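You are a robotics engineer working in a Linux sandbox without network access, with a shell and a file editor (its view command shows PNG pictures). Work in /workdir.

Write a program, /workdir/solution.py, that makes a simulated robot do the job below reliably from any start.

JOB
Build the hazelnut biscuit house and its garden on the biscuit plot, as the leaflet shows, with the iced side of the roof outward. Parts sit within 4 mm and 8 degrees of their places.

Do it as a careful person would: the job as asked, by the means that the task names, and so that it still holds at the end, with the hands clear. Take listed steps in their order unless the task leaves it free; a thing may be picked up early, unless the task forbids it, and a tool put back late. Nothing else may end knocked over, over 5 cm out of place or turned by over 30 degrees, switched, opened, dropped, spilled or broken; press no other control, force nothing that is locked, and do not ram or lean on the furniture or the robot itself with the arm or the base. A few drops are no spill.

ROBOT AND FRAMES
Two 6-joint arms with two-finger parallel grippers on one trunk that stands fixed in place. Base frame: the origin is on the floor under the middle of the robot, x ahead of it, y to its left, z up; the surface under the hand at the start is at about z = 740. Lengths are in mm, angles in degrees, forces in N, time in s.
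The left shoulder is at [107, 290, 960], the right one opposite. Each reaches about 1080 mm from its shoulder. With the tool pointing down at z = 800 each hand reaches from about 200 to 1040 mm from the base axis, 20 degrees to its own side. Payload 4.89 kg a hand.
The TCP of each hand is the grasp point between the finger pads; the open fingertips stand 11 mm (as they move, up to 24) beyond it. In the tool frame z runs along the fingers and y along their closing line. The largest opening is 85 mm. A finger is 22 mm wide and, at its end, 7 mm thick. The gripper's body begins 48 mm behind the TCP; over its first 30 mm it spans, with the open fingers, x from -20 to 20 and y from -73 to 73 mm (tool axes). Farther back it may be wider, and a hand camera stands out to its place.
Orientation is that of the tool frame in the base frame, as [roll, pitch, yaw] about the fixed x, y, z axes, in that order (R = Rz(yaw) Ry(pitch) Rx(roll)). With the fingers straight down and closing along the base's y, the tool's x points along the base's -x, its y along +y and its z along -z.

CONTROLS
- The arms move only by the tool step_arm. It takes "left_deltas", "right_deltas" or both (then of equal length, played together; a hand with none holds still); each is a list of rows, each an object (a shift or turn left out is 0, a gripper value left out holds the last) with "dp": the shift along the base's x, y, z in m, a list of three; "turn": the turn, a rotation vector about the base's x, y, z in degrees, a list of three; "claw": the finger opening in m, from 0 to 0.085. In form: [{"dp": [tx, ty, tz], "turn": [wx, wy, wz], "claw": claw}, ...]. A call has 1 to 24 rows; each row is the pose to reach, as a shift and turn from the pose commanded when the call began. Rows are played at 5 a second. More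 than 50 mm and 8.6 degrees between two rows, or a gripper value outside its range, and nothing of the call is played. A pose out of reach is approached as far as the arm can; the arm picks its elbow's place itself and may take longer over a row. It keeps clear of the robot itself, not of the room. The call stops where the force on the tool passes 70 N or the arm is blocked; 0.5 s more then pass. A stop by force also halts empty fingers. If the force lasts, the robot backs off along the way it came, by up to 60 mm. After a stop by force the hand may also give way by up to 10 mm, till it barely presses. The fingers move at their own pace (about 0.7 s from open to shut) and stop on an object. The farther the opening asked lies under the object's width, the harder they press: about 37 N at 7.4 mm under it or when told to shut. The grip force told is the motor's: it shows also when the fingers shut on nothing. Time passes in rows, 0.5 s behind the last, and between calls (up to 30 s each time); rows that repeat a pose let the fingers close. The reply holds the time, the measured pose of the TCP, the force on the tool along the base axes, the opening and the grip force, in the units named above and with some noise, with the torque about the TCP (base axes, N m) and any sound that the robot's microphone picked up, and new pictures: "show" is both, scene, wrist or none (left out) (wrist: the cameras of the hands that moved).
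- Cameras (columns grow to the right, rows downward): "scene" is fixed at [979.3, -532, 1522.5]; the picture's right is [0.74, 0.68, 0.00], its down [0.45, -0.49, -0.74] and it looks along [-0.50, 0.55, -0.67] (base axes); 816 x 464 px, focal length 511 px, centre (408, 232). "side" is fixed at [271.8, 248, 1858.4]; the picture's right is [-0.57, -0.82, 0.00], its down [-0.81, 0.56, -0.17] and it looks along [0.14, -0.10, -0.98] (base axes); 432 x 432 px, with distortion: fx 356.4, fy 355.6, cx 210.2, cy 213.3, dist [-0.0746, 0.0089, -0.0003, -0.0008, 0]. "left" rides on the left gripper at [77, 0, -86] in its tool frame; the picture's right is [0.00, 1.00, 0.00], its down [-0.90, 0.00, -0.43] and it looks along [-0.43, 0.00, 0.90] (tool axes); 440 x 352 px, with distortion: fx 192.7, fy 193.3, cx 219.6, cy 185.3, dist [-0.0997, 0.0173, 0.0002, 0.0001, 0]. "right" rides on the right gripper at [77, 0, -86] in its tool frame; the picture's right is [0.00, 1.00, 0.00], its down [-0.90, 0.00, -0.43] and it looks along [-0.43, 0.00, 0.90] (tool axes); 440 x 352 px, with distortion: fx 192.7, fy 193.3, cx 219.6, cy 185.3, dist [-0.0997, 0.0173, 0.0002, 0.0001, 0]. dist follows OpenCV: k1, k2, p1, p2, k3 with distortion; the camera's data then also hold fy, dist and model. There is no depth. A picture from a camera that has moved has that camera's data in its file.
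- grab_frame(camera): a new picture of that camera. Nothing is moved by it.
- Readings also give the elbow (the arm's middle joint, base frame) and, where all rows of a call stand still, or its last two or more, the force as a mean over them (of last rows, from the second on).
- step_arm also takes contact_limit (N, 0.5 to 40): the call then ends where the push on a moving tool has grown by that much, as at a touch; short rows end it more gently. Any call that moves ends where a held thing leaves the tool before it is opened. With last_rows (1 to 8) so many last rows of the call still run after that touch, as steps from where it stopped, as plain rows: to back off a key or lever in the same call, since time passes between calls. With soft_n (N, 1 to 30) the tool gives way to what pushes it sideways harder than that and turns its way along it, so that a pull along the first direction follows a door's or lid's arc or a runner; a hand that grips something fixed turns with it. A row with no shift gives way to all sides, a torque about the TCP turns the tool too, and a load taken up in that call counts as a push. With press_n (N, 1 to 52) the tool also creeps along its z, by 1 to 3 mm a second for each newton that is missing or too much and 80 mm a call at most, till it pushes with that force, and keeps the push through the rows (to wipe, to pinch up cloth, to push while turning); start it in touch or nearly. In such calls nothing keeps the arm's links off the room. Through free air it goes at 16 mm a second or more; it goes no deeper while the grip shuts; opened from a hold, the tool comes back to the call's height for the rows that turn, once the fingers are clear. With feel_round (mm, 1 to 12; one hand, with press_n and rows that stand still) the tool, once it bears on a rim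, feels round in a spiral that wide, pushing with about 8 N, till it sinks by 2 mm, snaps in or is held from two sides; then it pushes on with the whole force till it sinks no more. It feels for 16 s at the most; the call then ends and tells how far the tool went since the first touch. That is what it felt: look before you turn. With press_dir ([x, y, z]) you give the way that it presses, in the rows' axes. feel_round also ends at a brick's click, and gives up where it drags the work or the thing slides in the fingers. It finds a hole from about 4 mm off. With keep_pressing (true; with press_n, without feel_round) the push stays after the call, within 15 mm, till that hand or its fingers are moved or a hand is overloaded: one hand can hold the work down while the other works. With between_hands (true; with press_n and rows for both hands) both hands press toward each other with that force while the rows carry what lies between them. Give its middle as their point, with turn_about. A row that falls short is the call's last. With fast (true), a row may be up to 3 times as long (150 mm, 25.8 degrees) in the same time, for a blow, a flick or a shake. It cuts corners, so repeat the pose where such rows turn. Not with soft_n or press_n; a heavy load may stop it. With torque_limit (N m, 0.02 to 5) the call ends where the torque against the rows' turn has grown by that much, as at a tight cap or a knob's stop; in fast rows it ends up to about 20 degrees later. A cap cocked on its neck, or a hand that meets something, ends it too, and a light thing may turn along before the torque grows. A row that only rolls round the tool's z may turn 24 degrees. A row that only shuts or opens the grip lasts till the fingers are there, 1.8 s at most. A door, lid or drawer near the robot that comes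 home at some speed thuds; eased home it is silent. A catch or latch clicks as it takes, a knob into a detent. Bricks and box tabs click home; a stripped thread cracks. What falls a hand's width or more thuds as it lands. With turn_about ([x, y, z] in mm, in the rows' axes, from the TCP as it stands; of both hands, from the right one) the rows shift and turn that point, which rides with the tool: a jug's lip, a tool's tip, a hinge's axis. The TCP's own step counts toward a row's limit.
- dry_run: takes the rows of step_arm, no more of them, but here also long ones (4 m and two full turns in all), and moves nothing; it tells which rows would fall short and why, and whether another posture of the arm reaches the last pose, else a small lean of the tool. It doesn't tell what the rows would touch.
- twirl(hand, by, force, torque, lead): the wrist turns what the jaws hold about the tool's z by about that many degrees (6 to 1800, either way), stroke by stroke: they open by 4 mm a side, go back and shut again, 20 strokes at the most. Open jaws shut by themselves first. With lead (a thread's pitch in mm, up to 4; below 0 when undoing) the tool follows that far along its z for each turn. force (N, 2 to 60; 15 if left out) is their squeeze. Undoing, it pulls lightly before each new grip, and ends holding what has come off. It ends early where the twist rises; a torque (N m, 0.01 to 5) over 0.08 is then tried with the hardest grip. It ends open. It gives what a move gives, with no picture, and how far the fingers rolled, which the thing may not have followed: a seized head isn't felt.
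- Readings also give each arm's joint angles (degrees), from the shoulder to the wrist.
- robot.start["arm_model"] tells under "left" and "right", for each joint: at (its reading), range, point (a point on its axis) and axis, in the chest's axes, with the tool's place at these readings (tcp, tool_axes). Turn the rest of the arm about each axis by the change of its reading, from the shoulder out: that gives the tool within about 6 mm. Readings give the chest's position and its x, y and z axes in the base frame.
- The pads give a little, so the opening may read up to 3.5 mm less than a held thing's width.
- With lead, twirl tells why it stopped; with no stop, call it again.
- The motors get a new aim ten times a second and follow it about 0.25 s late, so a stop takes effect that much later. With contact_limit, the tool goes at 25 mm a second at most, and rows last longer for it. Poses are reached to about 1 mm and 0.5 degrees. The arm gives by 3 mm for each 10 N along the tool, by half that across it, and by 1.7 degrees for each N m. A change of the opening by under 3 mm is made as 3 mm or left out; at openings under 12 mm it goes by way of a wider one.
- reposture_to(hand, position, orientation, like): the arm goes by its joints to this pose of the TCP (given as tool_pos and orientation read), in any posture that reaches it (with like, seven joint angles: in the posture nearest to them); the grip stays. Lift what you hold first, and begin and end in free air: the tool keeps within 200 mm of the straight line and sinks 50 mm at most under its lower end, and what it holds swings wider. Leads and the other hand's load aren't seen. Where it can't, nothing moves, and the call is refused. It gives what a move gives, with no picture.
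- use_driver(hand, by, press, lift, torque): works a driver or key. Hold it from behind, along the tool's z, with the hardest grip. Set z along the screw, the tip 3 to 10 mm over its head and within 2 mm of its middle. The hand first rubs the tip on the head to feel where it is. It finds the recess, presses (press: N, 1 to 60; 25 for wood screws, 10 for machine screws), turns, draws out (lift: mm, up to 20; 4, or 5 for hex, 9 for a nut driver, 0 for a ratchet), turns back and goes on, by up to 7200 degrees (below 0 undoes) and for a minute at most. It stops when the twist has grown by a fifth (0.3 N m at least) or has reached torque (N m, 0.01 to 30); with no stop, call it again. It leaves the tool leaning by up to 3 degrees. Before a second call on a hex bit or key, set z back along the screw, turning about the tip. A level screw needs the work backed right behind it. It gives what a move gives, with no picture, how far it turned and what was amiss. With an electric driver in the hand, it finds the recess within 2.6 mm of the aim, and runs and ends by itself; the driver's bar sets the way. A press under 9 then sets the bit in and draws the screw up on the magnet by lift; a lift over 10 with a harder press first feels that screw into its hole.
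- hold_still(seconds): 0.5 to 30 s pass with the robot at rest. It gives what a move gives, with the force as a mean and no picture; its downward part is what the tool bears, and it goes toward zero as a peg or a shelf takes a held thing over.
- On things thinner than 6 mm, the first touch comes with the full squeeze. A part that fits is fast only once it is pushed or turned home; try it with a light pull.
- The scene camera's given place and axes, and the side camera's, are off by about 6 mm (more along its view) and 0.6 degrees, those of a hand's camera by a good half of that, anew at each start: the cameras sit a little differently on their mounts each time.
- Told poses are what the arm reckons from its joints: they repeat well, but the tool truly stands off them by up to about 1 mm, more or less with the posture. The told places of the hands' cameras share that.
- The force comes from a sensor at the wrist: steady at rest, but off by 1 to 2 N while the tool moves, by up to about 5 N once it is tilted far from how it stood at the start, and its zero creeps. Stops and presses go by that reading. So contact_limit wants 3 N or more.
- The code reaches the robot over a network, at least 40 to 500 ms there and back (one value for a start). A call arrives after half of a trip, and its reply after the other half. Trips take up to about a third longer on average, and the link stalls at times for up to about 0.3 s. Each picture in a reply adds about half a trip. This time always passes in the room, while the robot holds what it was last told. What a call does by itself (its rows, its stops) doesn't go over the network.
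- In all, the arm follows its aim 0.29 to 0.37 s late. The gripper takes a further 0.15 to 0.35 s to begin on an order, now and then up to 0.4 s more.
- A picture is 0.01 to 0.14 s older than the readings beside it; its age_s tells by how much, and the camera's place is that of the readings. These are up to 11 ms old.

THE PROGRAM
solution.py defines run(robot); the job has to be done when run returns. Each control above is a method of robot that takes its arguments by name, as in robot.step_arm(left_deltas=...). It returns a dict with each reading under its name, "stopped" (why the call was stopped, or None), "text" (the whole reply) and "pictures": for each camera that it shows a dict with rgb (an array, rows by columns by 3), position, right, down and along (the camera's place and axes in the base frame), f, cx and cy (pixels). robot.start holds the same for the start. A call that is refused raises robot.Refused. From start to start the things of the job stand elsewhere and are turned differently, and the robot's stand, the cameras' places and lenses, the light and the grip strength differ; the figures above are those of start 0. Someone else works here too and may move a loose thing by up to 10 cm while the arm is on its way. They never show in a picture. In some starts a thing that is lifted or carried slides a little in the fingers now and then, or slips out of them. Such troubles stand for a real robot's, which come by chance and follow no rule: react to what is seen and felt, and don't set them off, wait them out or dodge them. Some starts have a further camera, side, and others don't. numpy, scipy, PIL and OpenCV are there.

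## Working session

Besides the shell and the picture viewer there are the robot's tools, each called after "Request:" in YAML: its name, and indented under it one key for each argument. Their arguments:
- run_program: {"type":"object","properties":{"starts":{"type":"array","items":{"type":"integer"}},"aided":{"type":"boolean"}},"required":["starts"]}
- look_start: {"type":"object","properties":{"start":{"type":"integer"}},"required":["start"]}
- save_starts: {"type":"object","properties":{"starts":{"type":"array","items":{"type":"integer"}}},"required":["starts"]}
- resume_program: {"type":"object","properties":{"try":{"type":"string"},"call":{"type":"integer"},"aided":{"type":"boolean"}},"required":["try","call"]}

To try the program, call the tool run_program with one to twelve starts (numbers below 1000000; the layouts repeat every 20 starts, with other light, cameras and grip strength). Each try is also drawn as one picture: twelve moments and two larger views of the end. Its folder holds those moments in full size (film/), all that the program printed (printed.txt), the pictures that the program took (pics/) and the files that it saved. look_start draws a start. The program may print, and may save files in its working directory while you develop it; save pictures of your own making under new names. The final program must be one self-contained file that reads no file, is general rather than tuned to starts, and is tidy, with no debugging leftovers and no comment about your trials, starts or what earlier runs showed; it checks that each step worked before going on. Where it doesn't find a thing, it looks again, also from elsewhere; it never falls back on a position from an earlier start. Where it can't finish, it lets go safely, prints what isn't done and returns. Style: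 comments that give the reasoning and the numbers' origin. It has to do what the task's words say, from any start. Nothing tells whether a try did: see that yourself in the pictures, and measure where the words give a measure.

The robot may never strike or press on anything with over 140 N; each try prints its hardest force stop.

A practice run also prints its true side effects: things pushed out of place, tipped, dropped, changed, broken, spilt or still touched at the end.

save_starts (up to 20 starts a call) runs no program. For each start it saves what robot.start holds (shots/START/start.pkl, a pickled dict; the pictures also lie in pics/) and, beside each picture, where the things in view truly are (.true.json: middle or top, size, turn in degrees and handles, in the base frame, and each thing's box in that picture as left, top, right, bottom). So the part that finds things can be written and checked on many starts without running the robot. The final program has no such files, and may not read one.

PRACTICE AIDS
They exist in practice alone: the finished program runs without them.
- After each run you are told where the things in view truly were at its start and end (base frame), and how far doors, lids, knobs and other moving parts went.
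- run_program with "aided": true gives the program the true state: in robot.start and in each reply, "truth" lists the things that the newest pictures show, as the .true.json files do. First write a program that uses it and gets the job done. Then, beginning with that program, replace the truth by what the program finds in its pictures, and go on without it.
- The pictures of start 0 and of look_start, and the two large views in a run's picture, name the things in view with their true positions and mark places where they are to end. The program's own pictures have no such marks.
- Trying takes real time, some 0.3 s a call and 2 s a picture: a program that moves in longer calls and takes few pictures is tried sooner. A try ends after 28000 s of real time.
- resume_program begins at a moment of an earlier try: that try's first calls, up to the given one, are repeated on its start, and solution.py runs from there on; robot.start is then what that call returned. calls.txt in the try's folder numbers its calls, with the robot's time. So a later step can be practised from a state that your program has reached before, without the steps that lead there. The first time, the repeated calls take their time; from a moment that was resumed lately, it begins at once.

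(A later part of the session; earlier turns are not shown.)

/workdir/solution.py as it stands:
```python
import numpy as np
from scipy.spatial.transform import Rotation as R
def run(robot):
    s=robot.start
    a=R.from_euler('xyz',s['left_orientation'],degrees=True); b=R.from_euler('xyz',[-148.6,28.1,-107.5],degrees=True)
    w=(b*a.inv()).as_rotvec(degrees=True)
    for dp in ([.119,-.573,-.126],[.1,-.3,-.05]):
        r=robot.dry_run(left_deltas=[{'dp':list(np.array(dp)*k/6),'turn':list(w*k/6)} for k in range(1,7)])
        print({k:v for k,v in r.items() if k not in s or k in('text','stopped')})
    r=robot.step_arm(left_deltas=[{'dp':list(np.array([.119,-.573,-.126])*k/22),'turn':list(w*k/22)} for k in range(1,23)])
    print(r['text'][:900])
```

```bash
            fit = search(views, body.kind, scene.bodies(), place, 170, [body])
            if fit.support < 0.35:
                continue
            seen = body.at(fit.pose)
            views += self.look_about(seen.centre, 180, 35, 45 * rounds + 45)
            fit = search(views, body.kind, scene.bodies(), seen.centre, 100, [body, seen])
            if fit.support > 0.45 and fit.seen > 60:
                return self.accept(views, body, body.at(fit.pose))
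        raise Trouble(f"the {body.kind} is not found")

    def accept(self, views, lost, seen):
        """Takes a part that has been found into the scene: as built if it sits at a place of its kind."""
        scene = self.scene
        if seen.kind == "roof" and icing(views, seen, scene.bodies()) < 0:
            seen = seen.at(seen.pose @ turn(z=180))
        scene.lost.remove(lost)
        for step in STEPS:
            if step.kind == seen.kind and step not in scene.built and sits(seen, scene.plot @ step.place):
                scene.built[step] = step.place
                return
        scene.loose.append(settled(seen, scene.obstacles()))

    def lookout(self, hand):
        """The other hand's way to a pose from which it sees the held part well, or None."""
        watcher, load = self.other(hand), hand.held
        obstacles, screens = self.scene.obstacles(), self.scene.bodies() + hand.bodies()[1:]
        points = carry(load.pose, thinned(load.shape.points, 60))
        options = []
        for distance, lean, bearing in itertools.product((210, 270, 330), (30, 44, 58), ring(0, 0, 1, 18)):
            lean = lean * np.array(bearing)
            eye = carry(viewpoint(load.centre, distance, 0, lean), CAMERA[:3, 3])
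            sight = points - eye
            seen = np.mean(first_hits(screens, eye, unit(sight))[0] > np.linalg.norm(sight, axis=1) - 1)
            facing = abs(unit(load.centre - eye) @ load.pose[:3, 1])
            options.append((seen * facing * (250 / distance) ** 0.5, distance, lean))
        for _, distance, lean in sorted(options, key=lambda option: -option[0]):
            for heading in (0, -45, 45, -90, 90):
                pose = viewpoint(load.centre, distance, heading, lean)
                if self.apart(watcher, pose, hand.pose) > 45 and self.usable(watcher, pose, 85, obstacles, 19):
                    way = self.way(watcher, pose)
                    if way is not None:
                        return way
        return None

    def watch(self, hand):
        """Measures with the other hand's camera how a panel has slid and turned between the pads."""
        scene, watcher = self.scene, self.other(hand)
        if np.linalg.norm(carry(watcher.pose, CAMERA[:3, 3]) - hand.held.centre) > 360:
            way = self.lookout(hand)
            if way is None:
                return False
            watcher.along(way, 250)
        view, plot = watcher.view(), scene.ground()[:1]
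        # The two arms disagree by a millimetre or so; the plot is the mark that they share.
        fit = Fit([view], plot, scene.bodies(plot) + hand.bodies())
        fit.refine((0,) * 6, mount=(1.5, 1.5, 1.5, 0.2, 0.2, 0.2))
        view.mount = view.mount @ nudge(fit.step[6:])
        load, *gripper = hand.bodies()
        fit = Fit([view], [load], scene.bodies() + gripper, hand.pose @ shift(z=SHUT_TIP - 12))
        fit.search(span(8, 2), [0], np.arange(-12, hand.depth, 1.5), [0], span(24, 3), [0])
        fit.refine((2, 0.3, 3, 0.3, 3, 0.3))
        if fit.support < 0.6 or fit.seen < 20:
            return False
        hand.load.pose = inverse(hand.pose) @ fit.pose
        return True

E
cat > parts/78_choose.py <<'E'

# ----------------------------------------------------------------------------- choosing holds

Hold = collections.namedtuple("Hold", "merit hand grasp tool")


def best_first(holds):
    return sorted(holds, key=lambda hold: -hold.merit)


class Planner(Eyes):
    def __init__(self, robot):
        super().__init__(robot)
        self.failed = []                            # tool poses at which a pick has failed

    def placings(self, step):
        """The holds that fit at a part's place, with room to let go."""
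        scene, holds = self.scene, []
        target, obstacles = part(step.kind, scene.plot @ step.release), scene.obstacles()
        for grasp, flip in itertools.product(placing_grasps(step), symmetries(target)):
            tool = target.pose @ flip @ grasp.pose
            if tool[2, 2] > -0.5:
                continue
            room = min(obstacles.clearance(tool, grasp.width + slack) for slack in (0, step.slack))
            eye = carry(inverse(scene.plot) @ tool, (90, 0, 0))     # over the plot it sees more of it
            for hand in self.hands:
                if room >= 0 and self.usable(hand, tool, grasp.width, obstacles, 0):
                    merit = (grasp.merit + min(room, 4) - np.linalg.norm(eye[:2]) / 100
                             - hand.strain(tool, moved(tool, (0, 0, step.entry + 45))))
                    holds += [Hold(merit, hand, grasp, tool)] * bool(np.isfinite(merit))
        return best_first(holds)

    def picks(self, body, grasps):
        """The holds, of those given with their turned twins, that fit on a part where it is: (given, hold)."""
        obstacles, picks = self.scene.obstacles([body]), []
        for given, flip in itertools.product(grasps, symmetries(body)):
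            grasp = given.turned(flip)
            tool = body.pose @ grasp.pose
            if tool[2, 2] > -0.45 or obstacles.clearance(tool, grasp.width) < 0.3:
                continue
            down, *above = (obstacles.clearance(grasp.backed(tool, by), grasp.open) for by in (0, 4, 18, 35))
            if min(down, *above) < 0.3:
                continue
            failures = sum(abs(tool - old)[:3, :3].max() < 0.15 and np.linalg.norm((tool - old)[:3, 3]) < 8
                           for old in self.failed)
            for hand in self.hands:
                if self.usable(hand, tool, grasp.open, obstacles, 0):
                    merit = (min(*above, 4) - 3 * failures + hand.sign * tool[1, 3] / 200
                             - hand.strain(tool, grasp.backed(tool, 60)))
                    picks += [(given, Hold(merit, hand, grasp, tool))] * bool(np.isfinite(merit))
        return picks

    def direct(self, bodies, placings):
        """The best spare part that one hand can both pick and place: (part, pick, placing), or None."""
        choices = []
        for body in bodies:
            for given, pick in self.picks(body, list(dict.fromkeys(placing.grasp for placing in placings))):
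                for placing in (p for p in placings if p.grasp is given and p.hand is pick.hand):
                    way = pick.hand.stance(placing.tool) - pick.hand.stance(pick.tool)
                    effort = (np.linalg.norm(way[:2]) + 3 * abs(way[5])) / 200
                    choices.append((placing.merit + pick.merit - effort, body, pick, placing))
        return max(choices, key=lambda choice: choice[0])[1:] if choices else None

    def relay(self, body, placings):
        """How one hand picks up a fallen part and the other takes it over: (pick, give, take, placing), or None."""
        picks = best_first(pick._replace(merit=pick.merit + pick.grasp.merit - 4 * pick.tool[2, 2])
                           for _, pick in self.picks(body, rescue_grasps(body.kind)))
        pairs = [(pick, placing.grasp.turned(flip), placing) for pick in picks[:60] for placing in placings[:40]
                 for flip in symmetries(body) if pick.hand is not placing.hand]
        pairs = [(pick, grasp, placing) for pick, grasp, placing in pairs
                 if -0.75 < pick.grasp.pose[:3, 2] @ grasp.pose[:3, 2] < 0.7]        # 45 to 140 degrees apart
        pairs.sort(key=lambda pair: -pair[0].merit - pair[2].merit / 2)
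        room = functools.lru_cache(None)(room_beside)
        for least in (6, 3):
            fitting = (pair for pair in pairs[:2500] if room(pair[0].grasp, pair[1]) >= least)
            for pick, grasp, placing in itertools.islice(fitting, 12):
                pose = self.meeting(body, pick, grasp, placing)
                if pose is not None:
                    return (pick, pick._replace(tool=pose @ pick.grasp.pose),
                            Hold(0, placing.hand, grasp, pose @ grasp.pose), placing)
        return None

    def meeting(self, body, pick, grasp, placing):
        """The part's pose for a handover: low over a free spot, each hand leaning in from its own side."""
        giver, taker, obstacles = pick.hand, placing.hand, self.scene.obstacles([body])
        heights, hazard = obstacles.heights(15), obstacles.hazards()
        a, b = pick.grasp.pose[:3, 2], grasp.pose[:3, 2]
        middle, across = unit(a + b), unit(a - b)
        own = frame(body.shape.centre, np.c_[across, np.cross(middle, across), middle])
        upright = frame(axes=[[0, taker.sign, 0], [taker.sign, 0, 0], [0, 0, -1]])
        outline = thinned(body.shape.points, 80)
        cloud = np.vstack([outline] + [carry(g.pose, gripper_points(g.open)[::4]) for g in (pick.grasp, grasp)])
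        spots, options = grid(np.arange(380, 760, 40), span(400, 40), [0]), []
        for roll, pitch, yaw in itertools.product(span(15, 15), span(20, 20), span(70, 35)):
            pose = turn(z=yaw) @ turn(roll) @ turn(y=pitch) @ upright @ inverse(own)
            points = carry(pose, cloud) + spots[:, None]
            cells = obstacles.cells(points)
            lifts = (heights[cells] + 22 - points[..., 2]).max(1)
            costs = ((lifts + points[:, :80, 2].min(1) - TABLE) / 25 + hazard[cells][:, :80].mean(1)
                     + cdist(spots[:, :2], [pick.tool[:2, 3], placing.tool[:2, 3]]).sum(1) / 300
                     + (abs(roll) + abs(pitch) + abs(yaw) / 2) / 40)
            options += [(costs[k], moved(pose, spots[k] + (0, 0, lifts[k]))) for k in np.argsort(costs)[:30]]
        for _, pose in sorted(options, key=lambda option: option[0])[:500:2]:
            give, take = pose @ pick.grasp.pose, pose @ grasp.pose
            if (giver.strain(give) < 3 and taker.strain(take) < 3 and self.apart(taker, take, give) > 20
                    and all(self.usable(hand, tool @ shift(z=-back), 40, obstacles, 8)
                            for hand, tool in ((giver, give), (taker, take)) for back in (0, 100))
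                    and self.can_meet(giver, give, taker, take)):
                return pose
        return None

    def can_meet(self, giver, give, taker, take):
        """Asks the robot whether its parked arms can come to these poses, one after the other."""
        def line(hand, pose):
            return list(stance_poses(np.linspace(hand.stance(), hand.stance(pose), 9)[1:]))

        first = line(giver, give) + [give] * 9
        second = [taker.pose] * 8 + line(taker, take @ shift(z=-70)) + [take]
        return "fall short" not in self.robot.dry_run(**giver.rows(first), **taker.rows(second))["text"]


def room_beside(give, take):
    """The least gap between two hands on one part, as the one comes and the other leaves."""
    def gap(standing, width, moving, ways):
        hand = [Body("hand", shape, standing.pose) for shape in gripper_shapes(round(width))]
        near = Obstacles(hand, -1e4, np.zeros((1, 3)))
        return min(near.clearance(moving.backed(moving.pose, by), moving.open) for by in ways)

    least = gap(give, give.width, take, (0,))
    return least if least < 3 else min(least, gap(give, give.width, take, (15, 35)),
                                       gap(take, take.width, give, (0, 12, 30)))

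E
cat > parts/80_build.py <<'E'

# ----------------------------------------------------------------------------- building

# Where to try, across and along the pads, after landing on a rim.  Slots are 1 mm wider than the
# panels and their tabs are chamfered lengthwise; the rods have half a millimetre all round.
PANEL_PROBES = [(0, 0), (0, 0), (0.7, 0), (-0.7, 0), (0, 1.2), (0, -1.2), (1.4, 0), (-1.4, 0), (0.9, 1.5),
                (-0.9, -1.5), (0.9, -1.5), (-0.9, 1.5), (2.1, 0), (-2.1, 0), (0, 3), (0, -3), (0, 0)]
ROD_PROBES = [(0, 0), (0, 1.1), (0, -1.1), (0.9, 0.55), (-0.9, -0.55), (0.9, -0.55), (-0.9, 0.55), (0, 0),
              *ring(0, 0, 2.0, 10), (0, 0), *ring(0, 0, 3.0, 14)]
UP = np.array([0, 0, 1.0])


class Builder(Planner):
    def grip(self, hand, kind, grasp):
        """Closes the jaws a little more at each try, till they hold the part lightly.

        Biscuit dents from 28 N on and the wafer rods from about half of that.  Asked 1.7 mm under
        a thing's width the jaws give 5 to 19 N; within a millimetre of it, 3 to 6 N.
        """
        under, enough = (0.8, 2.5) if kind in RODS else (1.7, 3.5)
        while under < 5:
            hand.fingers(grasp.width - under)
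            if hand.squeeze > enough:
                return grasp.width - 4.5 < hand.opening < grasp.width + 2
            under += 0.2 if hand.squeeze > 1 else 0.7
            hand.fingers(grasp.open)
        return False

    def seize(self, hold, body):
        """Looks closely at a part, in a rack, loose or in the other hand, then comes down on it and grips it."""
        scene, (_, hand, grasp, tool) = self.scene, hold
        screens = self.other(hand).bodies()[1:] if self.other(hand).load else []
        rack, entry = scene.rack_of(body)
        views = self.close_views(hand, tool, grasp.open)
        self.failed.append(tool)
        fit = self.fit_spare(views, body, screens) if views else None
        if fit is None or fit.support < 0.3:
            if fit is None or screens or (rack is not None and self.rack_has_moved(rack)):
                raise Trouble(f"the {body.kind} is not seen where it should be")
            raise Astray(f"the {body.kind} is not where it was", body)
        seen, obstacles = body.at(fit.pose), scene.among(scene.bodies([body]) + screens)
        if body.kind == "roof" and entry is not None and icing(views, seen, obstacles.bodies) < -0.05:
            entry.pose = entry.pose @ turn(z=180)
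            raise Trouble("the roof panel faces the other way")
        if body in scene.loose:
            body.pose = seen.pose = settled(seen, obstacles).pose
        tool = seen.pose @ grasp.pose
        if obstacles.clearance(tool, grasp.open) < -1:
            raise Trouble(f"there is no room for the fingers at the {body.kind}")
        above = grasp.backed(tool, grasp.stand_off(body.kind))
        if screens:
            hand.straight(above @ shift(z=-15), above, claw=grasp.open)
        else:
            self.travel(hand, above, grasp.open)
        hand.feel((tool, 20), limit=5)
        if np.linalg.norm((hand.pose - tool)[:3, 3]) > 2:
            hand.straight(above)
            raise Trouble(f"the fingers met something on their way to the {body.kind}")
        if not self.grip(hand, body.kind, grasp):
            hand.fingers(grasp.open)
            hand.straight(above)
            raise Trouble(f"the {body.kind} was not gripped")
        self.failed.pop()
        # The pads square the part up; only within their plane does it stay as it stood.
        meant = inverse(grasp.pose)
        by, spin = between(meant, inverse(hand.pose) @ seen.pose)
        hand.load, hand.home = part(body.kind, moved(meant, by * (1, 0, 1), spin * (0, 1, 0))), hand.pose
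        scene.take(body)

    def pick(self, hold, body):
        """Grips a part and lifts it: straight up, unless it lies under something."""
        hand, loose = hold.hand, body in self.scene.loose
        self.seize(hold, body)
        obstacles, points = self.scene.obstacles(), carry(hand.held.pose, body.shape.points)

        def room(way):
            return way[2] + sum(min(3.0, obstacles.clearance(moved(hand.pose, by * way), hand.opening),
                                    *(other.distance(points + by * way).min() for other in obstacles.bodies))
                                for by in (5, 12, 22, 35))

        ways = [UP, -hand.pose[:3, 2]] + [unit(np.append(aside, 1)) for aside in ring(0, 0, 1, 8)]
        hand.straight(moved(hand.pose, (max(ways, key=room) if loose else UP) * max(hand.depth + 13, 30)), speed=60)

    def hand_over(self, give, take):
        giver = give.hand
        self.bring(giver, give.tool)
        self.seize(take, giver.held)
        giver.fingers(give.grasp.open)
        clear = give.grasp.backed(giver.pose, give.grasp.stand_off(take.hand.load.kind) + 10)
        giver.straight(clear, clear @ shift(z=-70), speed=80)

    def fetch(self, step):
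        """Gets a spare part into a hand so that it can be placed; fallen ones first, as they lie in the way."""
        scene, placings = self.scene, self.placings(step)
        spares = [body for body in scene.spares() if body.kind == step.kind]
        for group in [[body] for body in spares if body in scene.loose] + [spares]:
            choice = self.direct(group, placings)
            if choice is not None:
                body, pick, placing = choice
                self.pick(pick, body)
                return placing
            if group and group[0] in scene.loose:
                for hand in self.hands:
                    self.park(hand)
                choice = self.relay(group[0], placings)
                if choice is not None:
                    pick, give, take, placing = choice
                    self.pick(pick, group[0])
                    self.hand_over(give, take)
                    return placing
        raise Trouble(f"no hold fits on the {step.kind}")

    def insert(self, hand, step, target):
        """Lowers the held part into its place; where it lands on a rim, it tries a little to the side."""
        out, shut, guessed = self.scene.plot[:3, :3] @ step.way_out, hand.opening, 0.0
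        # The camera of the other hand can tell how a panel sits in the fingers, but the dark door
        # hardly shows against them.
        watched = step.kind not in RODS and step.kind != "door"

        def left():
            # A roof panel that lands on its pegs gives way by prying the jaws apart, 2.4 mm for each one.
            pried = 2.4 * max(hand.opening - shut, 0) if step.kind == "roof" else 0
            return (hand.held.pose - target)[:3, 3] @ out + pried

        for a, b in ROD_PROBES if step.kind in RODS else PANEL_PROBES:
            goal = target @ inverse(hand.load.pose)
            goal = moved(goal, a * goal[:3, 1] + b * unit(np.cross(goal[:3, 1], out)))
            # Slowly where the rim would be met, since a hard touch pushes the part up between the pads.
            hand.feel((moved(goal, out * (step.entry + 3)), 20), (moved(goal, out * (step.entry - 2.5)), 5),
                      (moved(goal, -out * (1.5 + min(abs(guessed), 3))), 12), limit=3)
            if left() < min(2.0, step.entry / 4) or step.entry == 0:
                return
            if step.kind == "roof":
                hand.straight(moved(hand.pose, out * (step.entry + 4)), speed=40)
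                self.watch(hand)
                continue
            measured = watched and self.watch(hand)
            if not measured and left() > step.entry - 2.5:
                # Taken for the rim, the touch tells how far the part has slid.
                guessed += left() - step.entry
                hand.load.pose = inverse(hand.pose) @ moved(hand.held.pose, out * (step.entry - left()))
            elif 2 < left() < step.entry - 2.5:
                hand.feel((moved(hand.pose, -out * (left() + 1)), 10), limit=8)
                if measured:
                    self.watch(hand)
            if left() < 2.5:
                return
            hand.straight(moved(hand.pose, out * max(step.entry + 3 - left(), 12)), speed=40)
        raise Trouble(f"the {step.name} does not go in")

    def let_go(self, hand, slack):
        depth = hand.depth
        hand.fingers(hand.opening + slack)
        hand.straight(hand.pose @ shift(z=-depth - 12), speed=40)

    def put_down(self, hand):
        """Sets a held part down where it was gripped, or under that spot, and counts it as lost."""
        try:
            hand.straight(moved(hand.pose, UP * (hand.depth + 20)), speed=60)
            self.bring(hand, moved(hand.home, UP * 40))
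        except Astray:
            raise
        except Trouble as trouble:
            print(f"Setting the {hand.load.kind} down where the hand is: {trouble}.")
        lowest = carry(hand.held.pose, hand.load.shape.points)[:, 2].min()
        hand.feel((moved(hand.pose, UP * (TABLE - lowest)), 15), limit=3)
        self.scene.lost.append(hand.held)
        self.let_go(hand, 7)

    def free_hands(self):
        for hand in self.hands:
            if hand.load is not None:
                self.put_down(hand)
        for hand in self.hands:
            if hand.opening < 78:
                hand.fingers(hand.opening + 5)
            self.back_off(hand)

    def build(self, step):
        scene, plan = self.scene, step.after(self.scene.built)
        _, hand, grasp, tool = self.fetch(plan)
        # The symmetric twin of the place that suits this hold, and the part as that twin sees it.
        target = inverse(scene.plot) @ tool @ inverse(grasp.pose)
        hand.load.pose = min((hand.load.pose @ flip for flip in symmetries(hand.load)),
                             key=lambda pose: abs((pose @ grasp.pose)[:3, :3] - np.eye(3)).sum())
        above = scene.plot[:3, :3] @ step.way_out * (plan.entry + max(hand.depth + 5, 16))
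        self.bring(hand, moved(scene.plot @ target @ inverse(hand.load.pose), above))
        if not self.sight_plot([hand.view()], [hand.held]):
            self.put_down(hand)
            self.seek_plot()
            raise Trouble("the plot was not where it should be")
        self.insert(hand, plan, scene.plot @ target)
        tool = hand.pose
        self.let_go(hand, plan.slack)
        scene.built[step] = step.place
        self.review(self.close_views(hand, tool, grasp.open), step)

    def work(self):
        """Does the leaflet's steps in their order; a part that falls is found and picked up again."""
        scene, troubles, upset, reviews = self.scene, collections.Counter(), False, 0
        searches = collections.Counter()
        while True:
            step = next((step for step in STEPS if step not in scene.built), None)
            try:
                if upset:
                    self.free_hands()
                    upset = False
                if scene.lost:
                    searches[scene.lost[-1]] += 1
                    if searches[scene.lost[-1]] > 3:
                        return
                    self.find(scene.lost[-1], searches[scene.lost[-1]] - 1)
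                elif step is not None:
                    troubles[step] += 1
                    if troubles[step] > 10:
                        return
                    self.build(step)
                elif reviews < 2:
                    reviews += 1
                    views = self.look_about(carry(scene.plot, (0, 0, 30)), 270, 38, 45 * reviews)
                    self.sight_plot(views)
                    self.review(views)
                    if not scene.lost:
                        return
                else:
                    return
            except Trouble as trouble:
                print(f"{'Review' if step is None else step.name.capitalize()}: {trouble}.")
                if isinstance(trouble, Astray):
                    scene.mislay(trouble.body)
                troubles["freeing"] += upset
                if troubles["freeing"] > 10:
                    return
                upset = True


def run(robot):
    builder = Builder(robot)
    try:
        builder.survey()
        builder.work()
        for hand in builder.hands:
            builder.park(hand)
    except Trouble as trouble:
        print(f"Stopped: {trouble}.")
    missing = [step.name for step in STEPS if step not in builder.scene.built]
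    print("Not done: " + ", ".join(missing) + "." if missing else "The house and its garden are built.")
E
sed -i 's/^import functools/import collections\nimport functools/' parts/10_geo.py
cat > t8.py <<'E'
from dv import *
for s in [int(a) for a in sys.argv[1:]]:
    st=pickle.load(open(f'/workdir/shots/{s}/start.pkl','rb'))
    b=Builder(Fake(st)); P,A,B=truthframes(truthof(s)); sc=b.scene; sc.plot=P; sc.racks=[A,B]
    out=[]
    for step in STEPS:
        t=time.time(); plan=step.after(sc.built)
        pl=b.placings(plan); ch=b.direct([x for x in sc.spares() if x.kind==step.kind],pl)
        if ch is None: out.append(f'<<{step.name} NO HOLD {len(pl)}>>'); sc.built[step]=step.place; continue
        body,pick,pl=ch; hand=pick.hand; t1=time.time()-t
        sc.take(body); o=sc.plot[:3,:3]@step.way_out; ob=sc.obstacles()
        nv=[sum(any(b.usable(hand,moved(T@shift(-35,y,-60),(0,0,l)),21,ob,12) for l in (0,15,30,50,80)) for y in (45,-45)) for T in (pick.tool,pl.tool)]
        try:
            hand.load=part(step.kind,inverse(pl.grasp.pose)); put(hand,pick.tool,pl.grasp.width); put(hand,moved(pick.tool,(0,0,hand.depth+13)),pl.grasp.width)
            way=ob.low_way(hand,moved(pl.tool,o*(plan.entry+max(hand.depth+5,16)))); rows=paced(way,120)
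            js=[hand.solve(p) for p in rows]; bad=sum(j is None for j in js)
            out.append('%s%.0f/%d%s'%(hand.side[0],pl.grasp.merit,len(rows),' WARN %s %d %s'%(step.name,bad,nv) if bad or min(nv)<2 else ''))
        except Trouble as e: out.append(f'<<{step.name} {e}>>')
        hand.load=None; sc.built[step]=step.place
    print(s,' '.join(out),'t %.1f'%t1,flush=True)
E
(python3 t8.py 0 1 2 3 4 5 6 7 8 9 > /tmp/a.txt 2>&1 &  python3 t8.py 10 11 12 13 14 15 16 17 18 19 > /tmp/b.txt 2>&1; wait); cat /tmp/a.txt /tmp/b.txt | cut -c1-260
```

```text
     13 stopped in row (left hand): the force on the tool changed by as much as was asked; the commanded pose now lies on the row's line, as far along as the tool got 
      2 stopped in row (left hand): the held thing left the tool; the commanded pose is now the measured one 
     77 stopped in row (right hand): the force on the tool changed by as much as was asked; the commanded pose now lies on the row's line, as far along as the tool got 
0 r0/17 r-1/11 r0/15 r0/13 l-4/21 r0/14 r0/29 l0/19 r0/20 l-1/27 l-1/21 l0/17 l0/29 l0/18 l0/18 l-1/13 l-1/15 l-2/16 l-2/16 t 4.8
1 r0/19 r-1/17 r0/17 r0/16 l-4/22 r0/22 r0/18 l0/17 r0/24 l-1/18 l-1/23 l0/17 l0/21 l0/18 l0/27 l-1/8 l-1/22 l-3/21 l-2/20 t 3.7
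2 r0/17 r-1/21 r0/14 r0/16 r-4/27 r0/19 r0/27 l0/18 r0/28 l-1/33 l-1/10 l0/37 l0/13 l0/29 WARN left side fence 0 [2, 1] l0/13 r-1/23 l-1/16 l-2/24 l-2/24 t 4.2
3 r0/21 r-1/16 r0/17 r0/15 l-4/23 r0/21 r0/19 l0/18 r0/25 l-1/15 l-1/24 l0/17 l0/21 l0/15 l0/23 l-1/15 l-1/23 l-2/18 l-2/20 t 4.4
4 r0/18 r-1/13 r0/18 r0/13 l-4/21 r0/17 r0/29 l0/20 r0/20 l-1/26 l-1/21 l0/23 l0/24 l0/17 l0/19 l-1/12 l-1/12 l-2/17 l-2/17 t 4.4
5 r0/20 r-1/16 r0/15 r0/15 l-4/22 r0/31 r0/18 l0/18 r0/23 l-1/18 r-3/23 l0/17 l-3/23 WARN right fir crown 0 [2, 1] l0/14 l0/27 l-1/8 l-1/21 l-2/19 l-3/22 t 4.1
6 r0/16 r-1/16 r0/14 r0/20 l-4/23 r0/30 r0/15 l0/16 r0/31 l-1/19 l-1/13 l0/19 l0/11 l0/20 l0/24 l-1/21 l-1/25 l-2/29 l-2/29 t 4.2
7 r0/20 r-1/20 r0/15 r0/21 l-4/24 r0/27 r0/18 l0/17 r0/33 l-1/20 l-1/16 l0/19 l0/13 l0/19 l0/25 l-1/22 l-1/25 l-2/29 l-2/38 t 4.1
8 r0/20 r-1/14 r0/16 r0/16 l-4/22 r0/22 r0/17 l0/18 r0/25 l-1/18 l-1/24 l0/14 l0/23 l0/13 l0/28 l-1/17 l-1/23 l-2/22 l-2/24 t 3.8
9 r0/20 r-1/17 r0/17 r0/17 l-4/22 r0/23 r0/18 l0/17 r0/25 l-1/16 l-1/24 l0/15 l0/22 l0/14 l0/25 l-1/16 l-1/22 l-2/19 l-2/25 t 4.5
10 r0/18 r-1/16 r0/16 r0/16 l-4/23 r0/21 r0/18 l0/19 r0/24 l-1/17 l-1/26 l0/16 l0/34 l0/15 l0/27 l-1/17 l-1/24 l-2/19 l-2/24 t 4.4
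11 r0/21 r-1/16 r0/15 r0/15 l-4/24 r0/30 r0/18 l0/19 r0/24 l-1/15 l-1/24 l0/15 l0/24 l0/13 l0/26 l-1/15 l-1/21 l-2/20 l-2/23 t 4.6
12 r0/20 r-1/16 r0/18 r0/17 l-4/19 r0/17 r0/29 l0/18 r0/24 l-1/24 WARN left fir foot 0 [2, 1] l-1/20 l-3/21 WARN left fir crown 0 [2, 1] l0/23 l0/16 l0/16 l-1/13 l-1/13 l-2/15 l-2/15 t 4.4
13 r0/20 r-1/13 r0/14 r0/14 l-4/22 r0/21 r0/17 l0/18 r0/23 l-1/19 l-1/24 WARN right fir foot 0 [2, 1] l0/16 l-3/22 l0/13 l0/29 l-1/17 l-1/24 l-2/20 l-2/23 t 4.3
14 r0/18 r-1/16 r0/16 r0/15 l-4/22 r0/20 r0/19 l0/17 r0/24 l-1/14 l-1/23 l0/18 l0/22 l0/14 l0/26 l-1/16 l-1/22 l-2/18 l-2/25 t 4.2
15 r0/22 r-1/16 r0/16 r0/15 l-4/22 r0/22 r0/20 l0/16 r0/23 l-1/13 l-1/28 l0/18 l0/23 l0/14 l0/26 l-1/16 l-1/23 l-2/20 l-2/21 t 4.0
16 r0/19 r-1/14 r0/14 r0/15 l-4/22 r0/29 r0/17 l0/19 r0/24 l-1/17 l-1/26 l-1/15 l0/22 l0/14 l0/26 l-1/16 l-1/19 l-2/21 l-2/23 t 4.0
17 r0/17 r-1/12 r0/17 r0/15 l-4/22 r0/21 r0/17 WARN right roof panel 0 [2, 1] l0/17 r0/24 l-1/16 l-1/23 l0/14 l0/23 l0/14 l0/27 l-1/16 l-1/24 l-2/20 l-2/21 t 4.0
18 r0/17 r-1/18 r0/17 r0/22 l-4/26 r0/18 r0/26 l0/18 r0/33 l-1/34 l-1/15 l0/31 l0/15 l0/31 l0/13 l-1/25 l-1/9 l-2/24 l-2/25 t 3.0
19 r0/24 r-1/18 r0/18 r0/15 l-4/23 r0/29 r0/20 l0/19 r0/24 l-1/19 l-1/27 l0/16 l0/22 l0/14 l0/25 l-1/16 l-1/20 l-2/20 l-2/23 t 4.7
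```

```bash
cd /workdir; ls; ls dev dev/parts; wc -l dev/parts/*.py; cat dev/mk.sh; cat dev/wrap.py
```

```text
__pycache__
dev
pics
runs
shots
solution.py
start0
v
dev:
AB1.pkl
all.py
ba.py
cal.py
col.pkl
dv.py
geo.py
lay.py
leaf.py
lg.sh
lib.py
m1.pkl
mk.sh
mm.pkl
mont.py
ortho.py
parts
pf.py
q1.pkl
rect.py
show.py
sm.py
sub.py
t.py
t1.py
t10.py
t2.py
t3.py
t4.py
t5.py
t6.py
t7.py
t8.py
t9.py
wrap.py

dev/parts:
10_geo.py
20_see.py
25_fit.py
30_world.py
40_arm.py
50_plan.py
60_scene.py
65_search.py
70_move.py
75_look.py
78_choose.py
80_build.py
   264 dev/parts/10_geo.py
   112 dev/parts/20_see.py
   152 dev/parts/25_fit.py
   116 dev/parts/30_world.py
   222 dev/parts/40_arm.py
   301 dev/parts/50_plan.py
    96 dev/parts/60_scene.py
   123 dev/parts/65_search.py
    62 dev/parts/70_move.py
   241 dev/parts/75_look.py
   132 dev/parts/78_choose.py
   247 dev/parts/80_build.py
  2068 total
#!/bin/bash
# mk.sh dev : program + logging wrapper ; mk.sh : the program alone
cd /workdir/dev
if [ "$1" = dev ]; then cat parts/*.py wrap.py > ../solution.py; else cat parts/*.py > ../solution.py; fi
python3 -m py_compile ../solution.py && wc -l ../solution.py
# development wrapper: logging and recording around the real program
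import sys, pickle, traceback, time, os
np.set_printoptions(precision=2, suppress=True, linewidth=200)
LOG=open('log.txt','w'); EVENTS=[]; STATE={}
def log(*a):
    b=STATE.get('b'); print('%7.1f'%(b.hands[0].readings['clock'] if b else 0),*a,file=LOG); LOG.flush()
def snapshot(b):
    s=b.scene
    return dict(plot=s.plot,built={k.name:v for k,v in s.built.items()},racks=list(s.racks),packed=[[(x.kind,x.pose) for x in p] for p in s.packed],
                loose=[(x.kind,x.pose) for x in s.loose],mounts=[h.mount for h in b.hands],tints=[h.tint for h in b.hands],loads=[h.load and (h.load.kind,h.load.pose) for h in b.hands])
def callers(n=4):
    return [f.name for f in traceback.extract_stack()[:-2] if f.name not in ('wrapped','<listcomp>','<genexpr>')][-n:]
class Proxy:
    def __init__(s,r): s.r=r; s.start=r.start; s.Refused=r.Refused; s.n=0
    def __getattr__(s,name):
        def wrapped(**kw):
            rep=getattr(s.r,name)(**kw); s.n+=1
            if name=='step_arm':
                side='left' if 'left_deltas' in kw else 'right'; rows=kw[side+'_deltas']
                log('   #%d'%s.n,side[0],'/'.join(callers(3)),len(rows),'dp',np.array(rows[-1]['dp'])*1000,{k:v for k,v in kw.items() if 'deltas' not in k} or '','->',np.array(rep[side+'_tool_pos']),np.array(rep[side+'_orientation']),'F',np.array(rep[side+'_force']),'w',rep[side+'_gripper_width'],rep[side+'_gripper_force'],rep['stopped'] or '', [l for l in rep['text'].split('\n') if 'sound' in l or 'heard' in l] or '')
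            if rep.get('pictures'):
                b=STATE['b']
                for cam,p in rep['pictures'].items():
                    q=dict(p); q['rgb']=cv2.imencode('.png',np.asarray(p['rgb'],np.uint8))[1].tobytes()
                    EVENTS.append(dict(call=s.n,cam=cam,picture=q,readings={k:v for k,v in b.hands[0].readings.items() if k not in('pictures','arm_model','text','truth')},truth=rep.get('truth'),state=snapshot(b),by=callers(),step=STATE.get('step')))
                    STATE['truth']=rep.get('truth')
                    log('   #%d'%s.n,'picture',len(EVENTS)-1,cam,'/'.join(callers()))
            return rep
        return wrapped
def patch(cls,name,after=None,before=None):
    old=getattr(cls,name)
    def wrapped(self,*a,**k):
        if before: before(self,*a,**k)
        r=old(self,*a,**k)
        if after: after(r,self,*a,**k)
        return r
    setattr(cls,name,wrapped)
patch(Arms,'__init__',after=lambda r,b,*a:STATE.update(b=b))
patch(Builder,'build',before=lambda b,step,*a:(STATE.update(step=step.name),log('=====',step.name)))
patch(Fit,'refine',after=lambda r,f,*a,**k:log('  fit',callers(3),f.first[0].kind,len(f.first),'step',f.step[:6],f.step[6:] if f.step[6:].any() else '','sup %.2f seen %.0f'%(f.support,f.seen)) if 'locate' not in callers(3) else None)
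patch(Trouble,'__init__',before=lambda t,*a:log('!!!!! TROUBLE',*a))
_icing=icing
def icing(*a):
    r=_icing(*a); log('  icing',r); return r
if os.path.exists('/workdir/dev/extra.py'): exec(open('/workdir/dev/extra.py').read())
_run=run
def run(robot):
    try: _run(Proxy(robot))
    except BaseException:
        log(traceback.format_exc()); print('EXC at',STATE.get('step'),traceback.format_exc()[-500:])
    finally:
        pickle.dump(dict(events=EVENTS,start={k:v for k,v in robot.start.items() if k!='pictures'}),open('events.pkl','wb'))
```

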